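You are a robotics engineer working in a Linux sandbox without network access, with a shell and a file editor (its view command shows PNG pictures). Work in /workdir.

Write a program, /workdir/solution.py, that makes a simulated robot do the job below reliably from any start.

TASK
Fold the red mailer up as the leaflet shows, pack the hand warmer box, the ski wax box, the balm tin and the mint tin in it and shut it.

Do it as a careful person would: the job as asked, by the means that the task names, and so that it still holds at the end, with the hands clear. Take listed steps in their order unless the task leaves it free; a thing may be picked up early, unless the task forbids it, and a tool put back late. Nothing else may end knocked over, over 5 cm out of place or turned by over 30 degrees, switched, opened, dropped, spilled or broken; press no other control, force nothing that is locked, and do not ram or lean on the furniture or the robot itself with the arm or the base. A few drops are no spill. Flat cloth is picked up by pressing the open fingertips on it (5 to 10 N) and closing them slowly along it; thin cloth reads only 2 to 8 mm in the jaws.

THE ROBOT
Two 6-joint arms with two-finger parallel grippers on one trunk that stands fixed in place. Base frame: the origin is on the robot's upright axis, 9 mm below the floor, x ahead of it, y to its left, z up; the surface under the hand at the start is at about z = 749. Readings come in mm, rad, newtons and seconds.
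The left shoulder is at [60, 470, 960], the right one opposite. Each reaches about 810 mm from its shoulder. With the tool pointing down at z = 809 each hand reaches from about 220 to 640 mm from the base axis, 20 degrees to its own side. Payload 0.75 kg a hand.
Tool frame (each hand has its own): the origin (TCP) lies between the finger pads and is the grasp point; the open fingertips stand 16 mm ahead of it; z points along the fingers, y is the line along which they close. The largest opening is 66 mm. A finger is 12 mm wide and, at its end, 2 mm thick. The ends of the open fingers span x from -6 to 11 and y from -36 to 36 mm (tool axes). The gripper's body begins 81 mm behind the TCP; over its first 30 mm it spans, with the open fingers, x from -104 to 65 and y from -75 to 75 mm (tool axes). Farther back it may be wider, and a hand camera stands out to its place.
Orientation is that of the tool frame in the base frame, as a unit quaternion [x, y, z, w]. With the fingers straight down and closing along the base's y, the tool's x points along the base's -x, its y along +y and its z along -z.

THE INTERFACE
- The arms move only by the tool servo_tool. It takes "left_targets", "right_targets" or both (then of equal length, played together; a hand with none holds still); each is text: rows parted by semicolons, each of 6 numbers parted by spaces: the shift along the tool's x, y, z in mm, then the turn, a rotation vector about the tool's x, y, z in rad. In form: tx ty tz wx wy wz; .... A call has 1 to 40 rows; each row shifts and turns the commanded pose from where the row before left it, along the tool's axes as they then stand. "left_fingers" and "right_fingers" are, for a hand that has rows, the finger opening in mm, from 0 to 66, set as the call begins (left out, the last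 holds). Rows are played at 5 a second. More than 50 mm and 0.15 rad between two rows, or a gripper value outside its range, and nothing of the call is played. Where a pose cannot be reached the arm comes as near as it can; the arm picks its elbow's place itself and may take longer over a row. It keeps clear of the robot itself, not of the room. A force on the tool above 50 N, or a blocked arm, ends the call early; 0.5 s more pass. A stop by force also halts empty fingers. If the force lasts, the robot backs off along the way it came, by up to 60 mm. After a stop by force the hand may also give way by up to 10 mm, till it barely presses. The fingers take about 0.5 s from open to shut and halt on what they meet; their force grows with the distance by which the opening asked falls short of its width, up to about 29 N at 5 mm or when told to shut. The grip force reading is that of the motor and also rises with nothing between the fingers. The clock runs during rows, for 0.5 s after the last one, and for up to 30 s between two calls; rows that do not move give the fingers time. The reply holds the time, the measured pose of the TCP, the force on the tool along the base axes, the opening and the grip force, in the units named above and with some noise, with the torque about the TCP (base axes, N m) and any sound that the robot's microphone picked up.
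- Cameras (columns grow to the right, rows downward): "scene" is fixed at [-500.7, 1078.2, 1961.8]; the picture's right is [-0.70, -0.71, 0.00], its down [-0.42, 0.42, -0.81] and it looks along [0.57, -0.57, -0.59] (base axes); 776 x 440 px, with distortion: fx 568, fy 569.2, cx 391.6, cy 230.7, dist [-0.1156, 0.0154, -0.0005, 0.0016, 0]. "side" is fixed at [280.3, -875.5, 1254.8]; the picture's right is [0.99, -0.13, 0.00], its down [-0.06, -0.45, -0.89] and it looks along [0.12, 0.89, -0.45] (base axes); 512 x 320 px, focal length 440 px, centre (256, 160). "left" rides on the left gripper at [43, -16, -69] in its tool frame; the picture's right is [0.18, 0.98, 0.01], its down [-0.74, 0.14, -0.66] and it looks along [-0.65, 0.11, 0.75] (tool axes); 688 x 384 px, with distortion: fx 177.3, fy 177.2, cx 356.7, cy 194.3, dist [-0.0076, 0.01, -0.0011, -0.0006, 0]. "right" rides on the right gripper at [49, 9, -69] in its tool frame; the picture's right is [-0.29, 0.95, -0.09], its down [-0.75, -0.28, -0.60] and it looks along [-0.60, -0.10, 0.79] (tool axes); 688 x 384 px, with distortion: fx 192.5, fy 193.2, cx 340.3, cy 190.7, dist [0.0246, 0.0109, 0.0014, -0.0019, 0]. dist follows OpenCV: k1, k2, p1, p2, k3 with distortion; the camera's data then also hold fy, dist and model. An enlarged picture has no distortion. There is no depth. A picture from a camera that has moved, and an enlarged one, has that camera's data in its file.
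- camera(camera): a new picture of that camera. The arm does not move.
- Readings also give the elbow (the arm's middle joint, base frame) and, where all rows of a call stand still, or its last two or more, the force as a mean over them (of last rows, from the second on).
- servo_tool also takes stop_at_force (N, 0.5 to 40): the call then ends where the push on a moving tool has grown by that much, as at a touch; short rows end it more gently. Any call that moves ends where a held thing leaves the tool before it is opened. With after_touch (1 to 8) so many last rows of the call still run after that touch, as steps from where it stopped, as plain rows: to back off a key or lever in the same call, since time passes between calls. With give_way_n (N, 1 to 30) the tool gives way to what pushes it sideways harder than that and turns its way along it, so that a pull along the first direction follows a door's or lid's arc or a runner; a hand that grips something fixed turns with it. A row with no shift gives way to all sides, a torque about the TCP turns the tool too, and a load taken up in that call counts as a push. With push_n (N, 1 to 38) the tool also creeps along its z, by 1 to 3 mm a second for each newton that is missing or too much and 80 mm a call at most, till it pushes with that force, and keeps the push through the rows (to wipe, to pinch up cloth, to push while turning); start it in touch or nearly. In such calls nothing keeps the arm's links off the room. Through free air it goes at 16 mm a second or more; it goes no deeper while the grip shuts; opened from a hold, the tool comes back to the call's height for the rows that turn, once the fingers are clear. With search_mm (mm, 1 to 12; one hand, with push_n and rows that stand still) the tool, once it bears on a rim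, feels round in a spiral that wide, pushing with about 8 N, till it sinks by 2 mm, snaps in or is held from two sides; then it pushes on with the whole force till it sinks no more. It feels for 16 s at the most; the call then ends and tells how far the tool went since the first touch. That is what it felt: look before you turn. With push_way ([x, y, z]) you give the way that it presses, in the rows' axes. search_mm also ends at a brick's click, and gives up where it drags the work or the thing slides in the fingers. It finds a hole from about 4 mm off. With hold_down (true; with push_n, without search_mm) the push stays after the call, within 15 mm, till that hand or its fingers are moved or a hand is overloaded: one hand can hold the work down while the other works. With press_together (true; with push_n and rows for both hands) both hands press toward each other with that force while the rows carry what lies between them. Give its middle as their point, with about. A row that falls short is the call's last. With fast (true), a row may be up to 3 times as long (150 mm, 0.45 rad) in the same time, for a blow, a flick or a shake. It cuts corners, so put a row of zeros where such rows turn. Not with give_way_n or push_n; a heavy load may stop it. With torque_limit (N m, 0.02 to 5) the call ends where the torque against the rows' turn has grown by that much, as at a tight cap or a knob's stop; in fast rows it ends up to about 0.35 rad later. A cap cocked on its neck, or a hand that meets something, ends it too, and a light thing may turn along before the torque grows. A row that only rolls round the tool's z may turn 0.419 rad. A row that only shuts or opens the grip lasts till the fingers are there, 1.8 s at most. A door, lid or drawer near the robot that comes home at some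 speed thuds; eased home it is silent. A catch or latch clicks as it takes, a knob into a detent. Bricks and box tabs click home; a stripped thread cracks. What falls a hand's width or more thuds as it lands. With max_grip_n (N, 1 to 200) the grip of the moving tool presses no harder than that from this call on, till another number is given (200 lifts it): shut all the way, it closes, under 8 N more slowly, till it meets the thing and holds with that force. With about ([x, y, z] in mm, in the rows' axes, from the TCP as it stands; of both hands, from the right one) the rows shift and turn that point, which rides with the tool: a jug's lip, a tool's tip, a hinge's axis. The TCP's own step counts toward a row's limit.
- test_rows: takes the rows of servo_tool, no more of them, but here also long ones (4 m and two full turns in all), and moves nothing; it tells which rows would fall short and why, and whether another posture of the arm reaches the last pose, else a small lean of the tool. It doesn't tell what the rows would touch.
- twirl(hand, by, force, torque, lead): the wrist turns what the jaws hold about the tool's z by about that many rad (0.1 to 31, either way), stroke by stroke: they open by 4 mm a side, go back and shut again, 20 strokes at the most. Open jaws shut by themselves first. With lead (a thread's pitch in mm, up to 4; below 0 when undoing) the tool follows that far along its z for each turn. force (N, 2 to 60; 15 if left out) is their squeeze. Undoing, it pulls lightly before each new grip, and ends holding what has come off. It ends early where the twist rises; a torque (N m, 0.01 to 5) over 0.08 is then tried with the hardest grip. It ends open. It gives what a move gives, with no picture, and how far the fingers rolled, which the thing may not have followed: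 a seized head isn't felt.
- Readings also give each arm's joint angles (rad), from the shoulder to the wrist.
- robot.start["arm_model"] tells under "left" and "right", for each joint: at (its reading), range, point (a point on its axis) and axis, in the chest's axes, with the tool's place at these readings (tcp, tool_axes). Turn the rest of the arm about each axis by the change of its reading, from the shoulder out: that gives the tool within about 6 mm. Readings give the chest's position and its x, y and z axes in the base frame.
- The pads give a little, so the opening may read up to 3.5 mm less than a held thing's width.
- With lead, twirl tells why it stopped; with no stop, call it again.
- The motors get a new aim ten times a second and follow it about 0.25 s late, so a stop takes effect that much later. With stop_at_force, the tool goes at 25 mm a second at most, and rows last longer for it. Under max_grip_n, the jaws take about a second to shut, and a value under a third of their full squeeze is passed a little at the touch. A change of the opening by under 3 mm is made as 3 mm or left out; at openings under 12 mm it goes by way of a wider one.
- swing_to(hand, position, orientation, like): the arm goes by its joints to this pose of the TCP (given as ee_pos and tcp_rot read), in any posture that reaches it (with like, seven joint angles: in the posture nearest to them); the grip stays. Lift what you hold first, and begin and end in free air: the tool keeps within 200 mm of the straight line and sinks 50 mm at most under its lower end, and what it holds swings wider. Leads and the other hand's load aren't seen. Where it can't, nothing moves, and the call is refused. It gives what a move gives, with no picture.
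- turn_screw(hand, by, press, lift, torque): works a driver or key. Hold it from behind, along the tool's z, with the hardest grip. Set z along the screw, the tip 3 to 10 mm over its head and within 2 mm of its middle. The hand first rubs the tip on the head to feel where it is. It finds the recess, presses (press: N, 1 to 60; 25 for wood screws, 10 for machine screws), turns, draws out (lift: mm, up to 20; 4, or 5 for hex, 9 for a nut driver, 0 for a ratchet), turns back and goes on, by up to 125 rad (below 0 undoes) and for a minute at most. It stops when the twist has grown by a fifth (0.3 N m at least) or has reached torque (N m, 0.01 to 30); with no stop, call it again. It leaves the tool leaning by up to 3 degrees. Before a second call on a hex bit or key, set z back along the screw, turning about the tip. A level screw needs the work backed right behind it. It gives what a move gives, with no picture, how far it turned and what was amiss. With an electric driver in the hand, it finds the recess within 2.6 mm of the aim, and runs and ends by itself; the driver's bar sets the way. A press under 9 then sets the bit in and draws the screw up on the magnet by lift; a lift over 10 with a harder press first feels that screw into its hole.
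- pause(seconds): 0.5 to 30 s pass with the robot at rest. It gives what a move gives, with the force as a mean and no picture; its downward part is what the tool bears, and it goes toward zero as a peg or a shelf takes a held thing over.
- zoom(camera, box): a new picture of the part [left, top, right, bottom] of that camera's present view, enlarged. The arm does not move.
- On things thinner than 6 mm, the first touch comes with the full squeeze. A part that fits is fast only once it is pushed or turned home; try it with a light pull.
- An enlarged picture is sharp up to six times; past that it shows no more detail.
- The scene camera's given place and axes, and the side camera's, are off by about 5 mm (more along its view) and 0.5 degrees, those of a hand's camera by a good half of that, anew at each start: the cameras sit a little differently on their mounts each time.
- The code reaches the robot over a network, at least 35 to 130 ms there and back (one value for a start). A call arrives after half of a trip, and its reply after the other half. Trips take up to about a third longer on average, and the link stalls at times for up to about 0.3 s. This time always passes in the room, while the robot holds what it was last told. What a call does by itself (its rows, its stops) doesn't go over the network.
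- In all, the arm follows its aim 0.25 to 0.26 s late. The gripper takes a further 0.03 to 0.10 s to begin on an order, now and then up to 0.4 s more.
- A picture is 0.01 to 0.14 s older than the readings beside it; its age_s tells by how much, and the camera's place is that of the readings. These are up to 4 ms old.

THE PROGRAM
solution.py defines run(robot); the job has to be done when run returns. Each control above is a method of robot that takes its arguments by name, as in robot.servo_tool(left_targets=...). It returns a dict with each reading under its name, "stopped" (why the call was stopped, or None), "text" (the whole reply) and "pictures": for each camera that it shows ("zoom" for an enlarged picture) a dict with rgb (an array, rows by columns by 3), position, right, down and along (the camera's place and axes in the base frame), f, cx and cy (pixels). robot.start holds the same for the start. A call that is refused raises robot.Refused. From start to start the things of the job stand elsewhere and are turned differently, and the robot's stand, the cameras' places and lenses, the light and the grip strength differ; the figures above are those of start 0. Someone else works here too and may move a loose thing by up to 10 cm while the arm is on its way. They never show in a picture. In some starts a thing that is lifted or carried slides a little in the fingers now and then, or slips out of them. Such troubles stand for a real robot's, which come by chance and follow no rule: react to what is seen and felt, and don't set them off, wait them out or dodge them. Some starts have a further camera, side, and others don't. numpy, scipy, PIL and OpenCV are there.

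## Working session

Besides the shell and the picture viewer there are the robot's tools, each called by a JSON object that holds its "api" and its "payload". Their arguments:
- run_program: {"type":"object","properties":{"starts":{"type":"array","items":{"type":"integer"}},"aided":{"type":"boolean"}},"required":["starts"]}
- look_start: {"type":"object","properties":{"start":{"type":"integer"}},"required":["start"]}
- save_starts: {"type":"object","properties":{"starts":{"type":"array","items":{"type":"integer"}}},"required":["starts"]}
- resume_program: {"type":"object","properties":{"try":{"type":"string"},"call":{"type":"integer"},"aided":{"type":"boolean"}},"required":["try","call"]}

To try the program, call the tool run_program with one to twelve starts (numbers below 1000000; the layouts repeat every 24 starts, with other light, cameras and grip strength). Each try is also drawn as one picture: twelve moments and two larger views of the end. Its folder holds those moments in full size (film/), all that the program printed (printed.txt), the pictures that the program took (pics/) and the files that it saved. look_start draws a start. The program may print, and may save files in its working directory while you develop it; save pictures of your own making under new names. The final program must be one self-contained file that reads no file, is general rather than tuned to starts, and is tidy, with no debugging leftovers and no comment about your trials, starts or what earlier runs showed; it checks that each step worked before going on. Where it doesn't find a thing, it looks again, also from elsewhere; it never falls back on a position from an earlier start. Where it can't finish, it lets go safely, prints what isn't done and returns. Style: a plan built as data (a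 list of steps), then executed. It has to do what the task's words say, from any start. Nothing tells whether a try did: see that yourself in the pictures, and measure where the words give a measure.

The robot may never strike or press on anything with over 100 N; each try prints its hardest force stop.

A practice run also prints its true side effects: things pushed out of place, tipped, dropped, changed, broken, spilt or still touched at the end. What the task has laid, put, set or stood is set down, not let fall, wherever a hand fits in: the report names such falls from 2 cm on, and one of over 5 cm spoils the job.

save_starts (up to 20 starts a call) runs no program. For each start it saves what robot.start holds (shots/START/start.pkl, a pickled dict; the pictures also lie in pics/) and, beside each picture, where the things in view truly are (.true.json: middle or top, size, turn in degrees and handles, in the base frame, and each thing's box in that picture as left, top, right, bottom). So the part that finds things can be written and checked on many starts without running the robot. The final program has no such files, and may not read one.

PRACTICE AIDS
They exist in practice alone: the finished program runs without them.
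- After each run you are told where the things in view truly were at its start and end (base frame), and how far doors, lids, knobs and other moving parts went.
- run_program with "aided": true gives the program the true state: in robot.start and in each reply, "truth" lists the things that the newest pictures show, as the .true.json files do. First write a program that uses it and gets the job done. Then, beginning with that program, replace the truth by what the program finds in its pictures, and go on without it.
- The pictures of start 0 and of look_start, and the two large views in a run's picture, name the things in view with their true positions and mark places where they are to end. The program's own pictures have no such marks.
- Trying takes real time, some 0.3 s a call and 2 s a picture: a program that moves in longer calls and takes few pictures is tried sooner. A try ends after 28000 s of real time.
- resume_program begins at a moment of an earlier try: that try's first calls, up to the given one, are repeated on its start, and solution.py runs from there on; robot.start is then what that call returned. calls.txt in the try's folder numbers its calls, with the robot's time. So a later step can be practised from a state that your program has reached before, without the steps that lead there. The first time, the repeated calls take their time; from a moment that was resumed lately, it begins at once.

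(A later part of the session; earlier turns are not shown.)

```bash
cd /workdir && ls -la . src exp tools && wc -l src/*.py exp/*.py
```

```text
.:
total 108
drwxr-xr-x 11 agent agent  4096 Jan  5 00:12 .
drwxr-xr-x 22 root  root   4096 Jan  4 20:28 ..
drwxr-xr-x  2 agent agent  4096 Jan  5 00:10 __pycache__
drwxr-xr-x  2 agent agent  4096 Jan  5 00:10 exp
-rwxr-xr-x  1 agent agent    67 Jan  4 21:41 l.sh
lrwxrwxrwx  1 agent agent    16 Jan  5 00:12 last -> runs/053_start14
-rwxr-xr-x  1 agent agent   129 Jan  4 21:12 mk.sh
drwxr-xr-x  2 agent agent  4096 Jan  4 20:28 pics
drwxr-xr-x 57 agent agent  4096 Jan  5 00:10 runs
drwxr-xr-x 26 agent agent  4096 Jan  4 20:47 shots
-rw-r--r--  1 agent agent 38472 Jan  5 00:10 solution.py
drwxr-xr-x  2 agent agent  4096 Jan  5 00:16 src
drwxr-xr-x  2 agent agent  4096 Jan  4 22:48 src_old
drwxr-xr-x  3 agent agent  4096 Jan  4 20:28 start0
drwxr-xr-x  2 agent agent  4096 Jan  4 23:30 tools
-rwxr-xr-x  1 agent agent   155 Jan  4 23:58 v.sh

exp:
total 124
drwxr-xr-x  2 agent agent  4096 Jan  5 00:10 .
drwxr-xr-x 11 agent agent  4096 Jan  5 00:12 ..
-rw-r--r--  1 agent agent  3968 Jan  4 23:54 dev.py
-rw-r--r--  1 agent agent  2157 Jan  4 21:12 e1.py
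-rw-r--r--  1 agent agent  2341 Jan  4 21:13 e2.py
-rw-r--r--  1 agent agent  2040 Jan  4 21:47 e3.py
-rw-r--r--  1 agent agent  1057 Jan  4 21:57 e4.py
-rw-r--r--  1 agent agent  2026 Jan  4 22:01 e5.py
-rw-r--r--  1 agent agent  1340 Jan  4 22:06 e6.py
-rw-r--r--  1 agent agent  1181 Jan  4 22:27 e7.py
-rw-r--r--  1 agent agent   898 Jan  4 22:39 e8.py
-rw-r--r--  1 agent agent   699 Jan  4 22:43 e9.py
-rw-r--r--  1 agent agent   343 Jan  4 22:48 f1.py
-rw-r--r--  1 agent agent   765 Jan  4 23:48 f10.py
-rw-r--r--  1 agent agent   378 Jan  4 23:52 f11.py
-rw-r--r--  1 agent agent   637 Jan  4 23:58 f12.py
-rw-r--r--  1 agent agent   220 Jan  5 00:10 f13.py
-rw-r--r--  1 agent agent   483 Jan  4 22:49 f2.py
-rw-r--r--  1 agent agent   314 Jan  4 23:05 f3.py
-rw-r--r--  1 agent agent   432 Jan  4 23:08 f4.py
-rw-r--r--  1 agent agent  1210 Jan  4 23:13 f5.py
-rw-r--r--  1 agent agent  2335 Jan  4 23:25 f6.py
-rw-r--r--  1 agent agent   533 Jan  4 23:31 f7.py
-rw-r--r--  1 agent agent   655 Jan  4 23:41 f8.py
-rw-r--r--  1 agent agent   256 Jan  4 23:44 f9.py
-rw-r--r--  1 agent agent  4993 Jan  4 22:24 lib0.py
-rw-r--r--  1 agent agent  1387 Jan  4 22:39 lib1.py
-rw-r--r--  1 agent agent 11497 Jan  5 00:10 ops.py

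src:
total 68
drwxr-xr-x  2 agent agent  4096 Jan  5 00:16 .
drwxr-xr-x 11 agent agent  4096 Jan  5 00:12 ..
-rw-r--r--  1 agent agent  3412 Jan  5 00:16 10_kin.py
-rw-r--r--  1 agent agent  5143 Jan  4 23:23 20_model.py
-rw-r--r--  1 agent agent   849 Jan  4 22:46 25_grips.py
-rw-r--r--  1 agent agent  4218 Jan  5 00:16 30_arms.py
-rw-r--r--  1 agent agent  9651 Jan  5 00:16 35_rig.py
-rw-r--r--  1 agent agent  6223 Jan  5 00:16 40_views.py
-rw-r--r--  1 agent agent 14621 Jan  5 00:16 45_sight.py

tools:
total 48
drwxr-xr-x  2 agent agent 4096 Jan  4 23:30 .
drwxr-xr-x 11 agent agent 4096 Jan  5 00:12 ..
-rw-r--r--  1 agent agent 4276 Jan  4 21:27 cal1.py
-rw-r--r--  1 agent agent 2395 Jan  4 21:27 cal2.py
-rw-r--r--  1 agent agent 2680 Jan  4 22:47 chk.py
-rw-r--r--  1 agent agent 1114 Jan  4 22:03 db.py
-rw-r--r--  1 agent agent  638 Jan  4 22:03 db2.py
-rw-r--r--  1 agent agent 1128 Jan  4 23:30 des.py
-rw-r--r--  1 agent agent 1619 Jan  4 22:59 fake.py
-rw-r--r--  1 agent agent  736 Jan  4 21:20 mont.py
-rw-r--r--  1 agent agent  599 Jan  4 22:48 room.py
  117 src/10_kin.py
  107 src/20_model.py
   25 src/25_grips.py
   95 src/30_arms.py
  187 src/35_rig.py
  106 src/40_views.py
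  259 src/45_sight.py
   50 exp/dev.py
   36 exp/e1.py
   46 exp/e2.py
   40 exp/e3.py
   21 exp/e4.py
   35 exp/e5.py
   28 exp/e6.py
   23 exp/e7.py
   17 exp/e8.py
   10 exp/e9.py
    7 exp/f1.py
   15 exp/f10.py
    9 exp/f11.py
   10 exp/f12.py
    5 exp/f13.py
   10 exp/f2.py
    9 exp/f3.py
    8 exp/f4.py
   20 exp/f5.py
   33 exp/f6.py
   12 exp/f7.py
   12 exp/f8.py
    8 exp/f9.py
   69 exp/lib0.py
   23 exp/lib1.py
  152 exp/ops.py
 1604 total
```

```bash
cd /workdir && cat src/10_kin.py src/20_model.py src/25_grips.py
```

```text
import copy
import functools
import math
import re

import cv2
import numpy as np
from scipy.spatial import ConvexHull
from scipy.spatial.distance import cdist
from scipy.spatial.transform import Rotation

HANDS = ("left", "right")
SIDE = {"left": 1.0, "right": -1.0}
OTHER = {"left": "right", "right": "left"}
EX, EY, EZ = np.eye(3)


# ---------------------------------------------------------------- poses

def vec(*a):
    return np.array(a, float)


def unit(v):
    v = np.asarray(v, float)
    return v / np.linalg.norm(v)


def rot(w):
    """Rotation matrix of a rotation vector."""
    return cv2.Rodrigues(np.asarray(w, float))[0]


def rotvec(R):
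    return Rotation.from_matrix(R).as_rotvec()


def turn(axis, degrees):
    return rot(unit(axis) * math.radians(degrees))


def pose(R=None, p=(0, 0, 0)):
    T = np.eye(4)
    if R is not None:
        T[:3, :3] = R
    T[:3, 3] = p
    return T


def inv(T):
    return pose(T[:3, :3].T, -T[:3, :3].T @ T[:3, 3])


def apply(T, p):
    return np.asarray(p, float) @ T[:3, :3].T + T[:3, 3]


def blend(A, B, s):
    return pose(A[:3, :3] @ rot(s * rotvec(A[:3, :3].T @ B[:3, :3])), A[:3, 3] + s * (B[:3, 3] - A[:3, 3]))


def heading(T):
    return math.degrees(math.atan2(T[1, 0], T[0, 0]))


def wrap(a):
    return (a + math.pi) % (2 * math.pi) - math.pi


# ---------------------------------------------------------------- arm kinematics
# Joint angles here are those of the right arm; the left arm reads three of them with the other sign.

UPPER_ARM, FOREARM, WRIST_TO_TCP = (59.55, 300.0), 300.0, 199.8
JOINT_LOW = vec(-3.05, -1.81, 0.035, -3.05, -1.83, -3.05)
JOINT_HIGH = vec(3.05, 1.22, 3.10, 3.05, 2.19, 3.05)


def shoulder(hand):
    return vec(60, 470 * SIDE[hand], 960)


def read_joints(hand, reply):
    q = np.array(reply[hand + "_joint angles"], float)[[0, 1, 3, 4, 5, 6]]
    s = -SIDE[hand]
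    return q * vec(s, 1, 1, s, 1, s)


def links(hand, q):
    """The frames of the six joints and, last, of the tool."""
    offsets = ((0, 0, 0), (0, 0, 0), (UPPER_ARM[0], 0, UPPER_ARM[1]), (0, 0, 200), (0, 0, FOREARM - 200), (0, 0, 0))
    T, out = pose(p=shoulder(hand)), []
    for axis, angle, offset in zip((EZ, EY, EY, EZ, EY, EZ), q, offsets):
        T = T @ pose(rot(axis * angle), offset)
        out.append(T)
    return out + [T @ pose(p=(0, 0, WRIST_TO_TCP))]


def forward(hand, q):
    return links(hand, q)[-1]


def joints_for(hand, T, near=None):
    """Joint angles for a tool pose (elbow up; wrist bent down, or as near) and the reach to spare in mm."""
    w = T[:3, 3] - WRIST_TO_TCP * T[:3, 2] - shoulder(hand)
    a, b, d = math.hypot(*UPPER_ARM), FOREARM, np.linalg.norm(w)
    spare, d = a + b - d, min(max(d, 30.0), a + b - 1e-3)
    slope = math.atan2(math.hypot(w[0], w[1]), w[2])
    upper = slope - math.acos((a * a + d * d - b * b) / (2 * a * d))
    fore = slope + math.acos((b * b + d * d - a * a) / (2 * b * d))
    q0, q1 = math.atan2(w[1], w[0]), upper - math.atan2(*UPPER_ARM)
    M = (rot(EZ * q0) @ rot(EY * fore)).T @ T[:3, :3]
    q = vec(q0, q1, fore - q1, math.atan2(M[1, 2], M[0, 2]), math.acos(np.clip(M[2, 2], -1, 1)),
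            math.atan2(M[2, 1], -M[2, 0]))
    if near is not None:
        flipped = q * vec(1, 1, 1, 1, -1, 1) + vec(0, 0, 0, math.pi, 0, math.pi)
        q = min((near + wrap(a - near) for a in (q, flipped)), key=lambda a: np.abs(a - near).sum())
    return q, spare
# ---------------------------------------------------------------- the mailer and the hands as shapes
# Mailer frame: origin on the table under the middle of the floor panel, x along the floor, y toward the lid.

CARD = 2.8


def mailer_panels():
    """name -> (parent, point on the crease, crease axis, outline on the flat blank)."""
    def both(half):
        return half + [(-x, y) for x, y in reversed(half)]

    ear = [(90, 54.3), (132.5, 54.3), (136.5, 58.5), (136.5, 91), (112, 105), (90, 106.5)]
    wing = [(82, 111.5), (90, 112.5), (98, 116.5), (106, 122), (116, 132), (125, 145), (130.7, 153), (130.7, 185),
            (82, 201.5)]
    panels = {
        "floor": (None, (0, 0), EX, both([(93.3, -51.5), (93.3, 51.5)])),
        "front": ("floor", (0, -51.5), -EX, both([(90, -108.7), (90, -51.5)])),
        "back": ("floor", (0, 51.5), EX, both([(90, 51.5), (90, 109.4)])),
        "lid": ("back", (0, 109.4), EX, both([(82, 109.4), (82, 208.5)])),
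        "tuck": ("lid", (0, 208.5), EX, both([(77.3, 208.5), (77.3, 237), (75.5, 246), (70.5, 253), (63, 258),
                                              (54.5, 259.7)])),
    }
    for tag, s in (("+", 1), ("-", -1)):
        for name, parent, x, outline in (
                ("outer", "floor", 93.3, [(93.3, -52.6), (151.3, -52.6), (151.3, 52.6), (93.3, 52.6)]),
                ("top", "outer" + tag, 151.3, [(151.3, -48.5), (158.1, -48.3), (158.1, 48.3), (151.3, 48.5)]),
                ("inner", "top" + tag, 158.1, [(158.1, -48.3), (213.2, -45.6), (213.2, 45.6), (158.1, 48.3)]),
                ("front ear", "front", 90, [(x, -y) for x, y in reversed(ear)]),
                ("back ear", "back", 90, ear),
                ("wing", "lid", 82, wing)):
            panels[name + tag] = (parent, (s * x, 0), -s * EY, [(s * u, v) for u, v in outline[::s]])
    return {name: (parent, vec(*at, CARD / 2), axis, np.array(outline, float))
            for name, (parent, at, axis, outline) in panels.items()}


PANELS = mailer_panels()
CREASES = [name for name in PANELS if name != "floor"]


def panel_poses(folds):
    """For crease angles in degrees: what carries each panel from the flat blank to its place."""
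    poses = {"floor": np.eye(4)}
    for name in CREASES:
        parent, at, axis, _ = PANELS[name]
        R = rot(axis * math.radians(folds.get(name, 0.0)))
        poses[name] = poses[parent] @ pose(R, at - R @ at)
    return poses


def inside_by(outline, points):
    """How far 2-D points lie inside a convex anticlockwise outline (below 0: outside)."""
    along = np.roll(outline, -1, 0) - outline
    inward = np.c_[-along[:, 1], along[:, 0]] / np.linalg.norm(along, axis=1)[:, None]
    return (points @ inward.T - (outline * inward).sum(1)).min(-1)


TIP = vec(2.5, 0, 15.5)


def block(xs, ys, zs):
    return np.array([(x, y, z) for x in xs for y in ys for z in zs], float)


def finger_hull(s):
    sections = ((0, -5.6, 5.6, 0, 1.8), (44, -21.5, 16, 4.4, 24.5), (60, -27.5, 22, 6, 27.5), (70, -31, 26, 7, 27.7),
                (91, -22.5, 17.5, 7.3, 27.7))
    return np.array([TIP + (x, s * y, -up) for up, x0, x1, y0, y1 in sections for x in (x0, x1) for y in (y0, y1)])


# The convex pieces of a shut gripper in the tool frame, each with the way that it moves as the jaws open.
HAND = [(ConvexHull(corners), way) for corners, way in (
    (finger_hull(1), 0.5), (finger_hull(-1), -0.5),
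    (np.vstack([block((-19, 19), (-75, 75), (-75.5,)), block((-24, 24), (-75, 75), (-102,))]), 0),
    (block((-37, 19), (-22, 22), (-90, -175)), 0), (block((-30, 30), (-30, 30), (-175, -225)), 0),
    (np.vstack([block((19,), (-25, 25), (-84, -102)), block((48, 78), (-34, 34), (-70, -98))]), 0),
    (np.array([(x, y, z) for x, z in ((-116, -122), (-104, -100), (-37, -122), (-37, -138), (-75, -141))
               for y in (-23, 23)], float), 0))]


def hand_hulls(opening):
    return [hull.points + EY * way * opening for hull, way in HAND]


def hand_gap(T, opening, points):
    """How far each point lies outside a gripper at pose T."""
    points = apply(inv(T), points)
    return np.min([((points - EY * way * opening) @ hull.equations[:, :3].T + hull.equations[:, 3]).max(1)
                   for hull, way in HAND], 0)


def spread(outline, step):
    """Points along the rim of a panel and, more thinly, over its face."""
    rim = [a + (b - a) * s for a, b in zip(outline, np.roll(outline, -1, 0))
           for s in np.arange(0, 1, 1 / math.ceil(np.linalg.norm(b - a) / step))]
    low, high = outline.min(0), outline.max(0)
    face = np.mgrid[low[0]:high[0]:2 * step, low[1]:high[1]:2 * step].reshape(2, -1).T
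    points = np.vstack([rim, face[inside_by(outline, face) > 2]])
    return np.c_[points, np.full(len(points), CARD / 2)]


CARD_POINTS = {name: spread(panel[3], 5.0) for name, panel in PANELS.items()}
HAND_EDGES = [np.vstack([np.linspace(a, b, 2 + int(np.linalg.norm(a - b) / 25))
                         for a, b in hull.points[hull.simplices[:, :2]]] + [hull.points]) for hull, _ in HAND]


def hand_points(opening):
    return np.vstack([points + EY * way * opening for points, (_, way) in zip(HAND_EDGES, HAND)])
# ---------------------------------------------------------------- ways to put the fingers on the card

def tool_at(tip, back, across):
    """The tool pose with its fingertips' middle at tip, its wrist toward back and its y near across."""
    z = -unit(back)
    x = unit(np.cross(across, z))
    R = np.c_[x, np.cross(z, x), z]
    return pose(R, np.asarray(tip, float) - R @ TIP)


def backed(T, by):
    return T @ pose(p=(0, 0, -by))


def raised(T, by):
    return pose(p=(0, 0, by)) @ T


def pinch_pose(folds, panel, at, toward, face):
    """Fingers on both faces of a panel at a point of the flat blank, the wrist toward an angle in its plane."""
    return panel_poses(folds)[panel] @ tool_at((*at, CARD / 2), turn(EZ, toward) @ EX, face * EZ)


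def outside_point(folds, panel, at):
    return apply(panel_poses(folds)[panel], (*at, 0))
```

```bash
cd /workdir && cat src/30_arms.py src/35_rig.py
```

```text
# ---------------------------------------------------------------- moving the arms

class Trouble(Exception):
    """A step did not work."""


class NoWay(Trouble):
    """An arm cannot get somewhere; it has not moved."""


JOINT_AXES = (2, 1, 1, 2, 1, 2)
STIFFNESS = vec(55, 240, 280, 80, 120, 15) * 1e3     # of the joints, N mm / rad
MASSES = ((1, (10, 0, 200), 0.8), (2, (0, 0, 105), 0.32), (3, (0, 0, 51), 0.41), (4, (0, 0, 46), 0.115),
          (5, (-10, 0, 115), 0.6))


class Arm:
    """One arm: its readings, its command, and the errors between its readings and its true pose."""

    def __init__(self, hand, reply):
        self.hand = hand
        self.zero = np.zeros(6)      # true joint angles less the read ones
        self.shift = np.zeros(3)     # true place of the shoulder less the nominal one
        self.way = np.zeros(6)       # the way that each joint moved last
        self.read(reply)
        self.rest_here()

    def read(self, reply):
        self.q = read_joints(self.hand, reply)
        self.width = reply[self.hand + "_gripper_width"]
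        self.force = np.array(reply[self.hand + "_force"], float)

    def rest_here(self):
        self.aim, self.passed, self.order = self.q.copy(), self.q.copy(), self.q.copy()
        self.command = forward(self.hand, self.q)

    def true_pose(self, q=None):
        return pose(p=self.shift) @ forward(self.hand, (self.q if q is None else q) + self.zero)

    def readings_for(self, T, near):
        q, spare = joints_for(self.hand, pose(p=-self.shift) @ T, near + self.zero)
        return q - self.zero, spare

    def trail(self, q):
        """Reading less command: weight pulls each joint down, and friction leaves it behind."""
        frames = links(self.hand, q)
        load = np.zeros(6)
        for k, middle, mass in MASSES:
            p = apply(frames[k], middle)
            load[:k + 1] += [T[:3, a] @ np.cross(p - T[:3, 3], -EZ * mass * 9.81e-3)
                             for T, a in zip(frames[:k + 1], JOINT_AXES)]
        sag = vec(0, 0.3, 0, 0, 0, 0) + vec(0, 0.145, 0.12, 0.7, 0.4, 0) * load
        lag = vec(0.13, 0.62 + 0.075 * abs(load[1]), 0.35, 0.17, 0.2, 0.17)
        return np.radians(sag - self.way * lag)

    def give(self, q, push):
        """How far each joint gives when the fingertips push with this force."""
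        frames = links(self.hand, q + self.zero)
        tip = apply(frames[-1], TIP)
        return np.array([T[:3, a] @ np.cross(tip - T[:3, 3], push) for T, a in zip(frames, JOINT_AXES)]) / STIFFNESS

    def lead(self, aim):
        """The joint command that brings the readings to aim."""
        moving = np.abs(aim - self.passed) > 0.0012
        self.way[moving] = np.sign(aim - self.passed)[moving]
        self.passed[moving] = aim[moving]
        self.order[moving] = (aim - self.trail(aim))[moving]
        self.aim = aim
        return self.order

    def rows(self, aims, push):
        rows = []
        for aim in aims:
            step = inv(self.command) @ forward(self.hand, self.lead(aim) + self.give(aim, push))
            row = np.r_[step[:3, 3], rotvec(step[:3, :3])]
            row = np.round(row / max(1, np.linalg.norm(row[:3]) / 49.5, np.linalg.norm(row[3:]) / 0.149), 5)
            self.command = self.command @ pose(rot(row[3:]), row[:3])
            rows.append(" ".join("%.5f" % x for x in row))
        return ";".join(rows)

    def follow(self, poses, q):
        """The readings along poses from posture q on, and the least room (degrees) left to the arm's limits."""
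        path, room = [], 90.0
        for T in poses:
            q, spare = self.readings_for(T, q)
            path.append(q)
            room = min(room, (spare - 3) / 1.5, np.degrees(np.minimum(q - JOINT_LOW, JOINT_HIGH - q)).min(),
                       math.degrees(abs(q[4])) * 1.2 - 6)
        return path, room

    def postures(self, poses):
        """For each wrist posture at the first pose: the room left along the poses, and the joint angles."""
        q = self.readings_for(poses[0], self.aim)[0]
        starts = [np.r_[q[:3], wrap(a)] for a in (q[3:], q[3:] * (1, -1, 1) + (math.pi, 0, math.pi))]
        return [(self.follow(poses, q)[1], q) for q in starts]
def tip_of(T):
    return apply(T, TIP)


def slide(A, B, s):
    """A pose between two tool poses, with the fingertips on the straight line."""
    R = blend(A, B, s)[:3, :3]
    return pose(R, tip_of(A) * (1 - s) + tip_of(B) * s - R @ TIP)


def steps_between(A, B, step, swivel):
    return max(1, math.ceil(max(np.linalg.norm(tip_of(A) - tip_of(B)) / step,
                                np.linalg.norm(rotvec(A[:3, :3].T @ B[:3, :3])) / swivel)))


def filled(poses, step=25.0, swivel=0.2):
    out = [poses[0]]
    for A, B in zip(poses, poses[1:]):
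        n = steps_between(A, B, step, swivel)
        out += [slide(A, B, (k + 1) / n) for k in range(n)]
    return out


class Rig:
    """Both arms, and what is known of the things that they have to keep clear of."""

    def __init__(self, robot):
        self.robot = robot
        self.arms = {hand: Arm(hand, robot.start) for hand in HANDS}
        self.table = 742.0           # height of the table top
        self.box = None              # pose of the mailer
        self.folds = dict.fromkeys(CREASES, 0.0)
        self.things = np.array([(560 + 0.3 * z, y, 742 + z) for y in range(-700, 701, 25) for z in range(0, 400, 25)])
        self.heard = ""
        self.random = np.random.default_rng(0)

    def take(self, reply):
        for arm in self.arms.values():
            arm.read(reply)
        self.heard += reply["text"]

    def card_points(self, folds=None, without=()):
        poses = panel_poses(folds or self.folds)
        return np.vstack([apply(self.box @ poses[name], CARD_POINTS[name]) for name in PANELS if name not in without])

    def arm_line(self, hand, q):
        frames = links(hand, q + self.arms[hand].zero)
        return np.vstack([np.linspace(frames[2][:3, 3], frames[4][:3, 3], 8),
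                          apply(frames[-1], [(0, 0, -165), (0, 0, -130)])])

    def clearance(self, hand, q, opening, points, other=True, tips=True):
        """The least gap between this arm and the table, the robot's platform, the other arm and some points."""
        T, line = self.arms[hand].true_pose(q), self.arm_line(hand, q)
        corners = apply(T, np.vstack(hand_hulls(opening)[0 if tips else 2:]))
        gaps = [corners[:, 2].min() - self.table, np.maximum(corners[:, 0] - 170, corners[:, 2] - 840).min()]
        near = points[np.linalg.norm(points - line[-1], axis=1) < 190]
        if len(near):
            gaps += [hand_gap(T, opening, near).min() - CARD / 2, cdist(line[:8], points[::5]).min() - 40]
        if other:
            arm = self.arms[OTHER[hand]]
            U, theirs = arm.true_pose(), self.arm_line(arm.hand, arm.q)
            gaps.append(cdist(line, theirs).min() - 75)
            if gaps[-1] < 220:
                gaps += [hand_gap(T, opening, theirs).min() - 38, hand_gap(U, arm.width, line).min() - 38,
                         hand_gap(T, opening, apply(U, hand_points(arm.width))).min()]
        return min(gaps)

    def swing(self, hand, aim):
        arm = self.arms[hand]
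        order = arm.lead(aim)
        T, s = forward(hand, order), -SIDE[hand]
        try:
            reply = self.robot.swing_to(hand=hand, position=T[:3, 3].tolist(),
                                        orientation=Rotation.from_matrix(T[:3, :3]).as_quat().tolist(),
                                        like=np.insert(order * vec(s, 1, 1, s, 1, s), 2, 0).tolist())
        except self.robot.Refused as refusal:
            arm.lead(arm.q.copy())
            raise NoWay("the %s arm cannot swing there: %s" % (hand, refusal))
        arm.command = T
        self.take(reply)
        if reply["stopped"]:
            arm.rest_here()
            raise Trouble("the %s arm was stopped: %s" % (hand, reply["stopped"]))

    def travel(self, hand, goal, opening=None):
        """Swing through free air to these joint angles, by a detour where the direct way is not clear."""
        arm = self.arms[hand]
        start, width = arm.aim, max(arm.width, opening or 0)
        points = self.things if self.box is None else np.vstack([self.card_points()[::2], self.things])
        ends = [self.clearance(hand, q, width, points) for q in (start, goal)]

        def length(a, b):
            return np.linalg.norm((a - b) * vec(450, 450, 350, 200, 200, 100))

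        def is_clear(route):
            for a, b in zip(route, route[1:]):
                low = min(forward(hand, q)[2, 3] for q in (a, b)) - 40
                for q in self.random.permutation(np.linspace(a, b, 2 + int(length(a, b) / 18))):
                    need = min([22] + [gap - 3 + 0.15 * length(q, end) for gap, end in zip(ends, (start, goal))])
                    if forward(hand, q)[2, 3] < low or self.clearance(hand, q, width, points) < need:
                        return False
            return True

        def drawn_in(q, by):
            wrist = links(hand, q)[4][:3, 3] + by
            return np.r_[joints_for(hand, pose(p=wrist + WRIST_TO_TCP * EZ))[0][:3], q[3:]]

        routes = [[start, goal]]
        for k in range(240):
            by = [(self.random.normal(size=3) * 0.45 + (-0.2, 0.5 * SIDE[hand], 0.8)) * (40 + k) for _ in range(2)]
            between = start + (goal - start) * self.random.uniform(size=6)
            vias = [drawn_in(between, by[0])] if k % 2 else [drawn_in(start, by[0]), drawn_in(goal, by[k % 4 // 2])]
            if all(((q > JOINT_LOW + 0.03) & (q < JOINT_HIGH - 0.03)).all() and q[2] > 0.4 for q in vias):
                routes.append([start, *vias, goal])
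        routes.sort(key=lambda route: sum(60 + length(a, b) for a, b in zip(route, route[1:])))
        route = next(filter(is_clear, routes), None)
        if route is None:
            raise NoWay("the %s arm has no clear way" % hand)
        for q in route[1:]:
            self.swing(hand, q)
        if opening is not None and abs(opening - arm.width) > 1.5:
            self.grip(hand, opening)

    def withdraw(self, hand):
        """Take a hand up and over to its own side."""
        T = tool_at((320, SIDE[hand] * 420, self.table + 230), EZ, EY)
        self.travel(hand, self.arms[hand].readings_for(T, vec(0, 0, 1.5, 0, 1.5, 0))[0])

    def play(self, aims, push=(0, 0, 0), loose=False, **options):
        """Servo along joint angles, for one hand or both. loose: it is no fault if the card leaves the fingers."""
        k, n = 0, len(next(iter(aims.values())))
        while k < n:
            rows = {hand + "_targets": self.arms[hand].rows(path[k:k + 39] + path[k:k + 39][-1:], push)
                    for hand, path in aims.items()}
            reply = self.robot.servo_tool(**rows, **options)
            self.take(reply)
            stop = reply["stopped"] or ("out of reach" if "out of reach" in reply["text"] else "")
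            if not stop:
                k += 39
                continue
            others = {hand: [self.arms[hand].aim] * n for hand in HANDS}
            for hand in HANDS:
                self.arms[hand].rest_here()
            row = re.search(r"row (\d+)", stop)
            if not (loose and "left the tool" in stop):
                raise Trouble("a move was cut short: " + stop)
            k = min(k + (max(0, int(row.group(1)) - 2) if row else 38), n - 1)
            for hand, path in {**others, **aims}.items():
                self.swing(hand, path[k])

    def move(self, poses, step=20.0, swivel=0.13, opening=None, **options):
        """Lead the fingertips through poses (hand -> list; lists of one length), step mm at most in each row."""
        ways = {hand: [self.arms[hand].true_pose(self.arms[hand].aim)] + list(way) for hand, way in poses.items()}
        aims = {hand: [self.arms[hand].aim] for hand in ways}
        for k in range(1, len(next(iter(ways.values())))):
            n = max(steps_between(way[k - 1], way[k], step, swivel) for way in ways.values())
            for hand, way in ways.items():
                path, room = self.arms[hand].follow([slide(way[k - 1], way[k], (i + 1) / n) for i in range(n)],
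                                                    aims[hand][-1])
                if room < 0:
                    raise Trouble("the %s arm cannot follow the move" % hand)
                aims[hand] += path
        if opening is not None:
            options.update({hand + "_fingers": float(np.clip(opening, 0, 66)) for hand in ways})
        self.play({hand: path[1:] for hand, path in aims.items()}, **options)

    def grip(self, hand, opening, force=200, push=(0, 0, 0)):
        self.play({hand: [self.arms[hand].aim]}, push, max_grip_n=force, **{hand + "_fingers": opening})

    def choose(self, choices, opening=24, scenes=None):
        """Of (hand, poses, anything), the one that suits its arm best: that choice and the joint angles to begin in.
        scenes holds, for each pose, the points of the mailer that the hand has to keep off."""
        best = (0, None, None)
        for choice in choices:
            hand, arm = choice[0], self.arms[choice[0]]
            for room, q in arm.postures(filled(choice[1])):
                merit = min(room / 18, 1) * (1 - 0.012 * np.abs(q - arm.aim).sum())
                for k, at in enumerate(arm.follow(choice[1], q)[0]):
                    if merit > best[0]:
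                        points = self.things if scenes is None else np.vstack([scenes[k], self.things])
                        merit = min(merit, (self.clearance(hand, at, opening, points, tips=False) + 6) / 16)
                if merit > best[0]:
                    best = (merit, choice, q)
        if best[1] is None:
            raise NoWay("no posture of the arm has room for this")
        self.merit = best[0]
        return best[1:]
```

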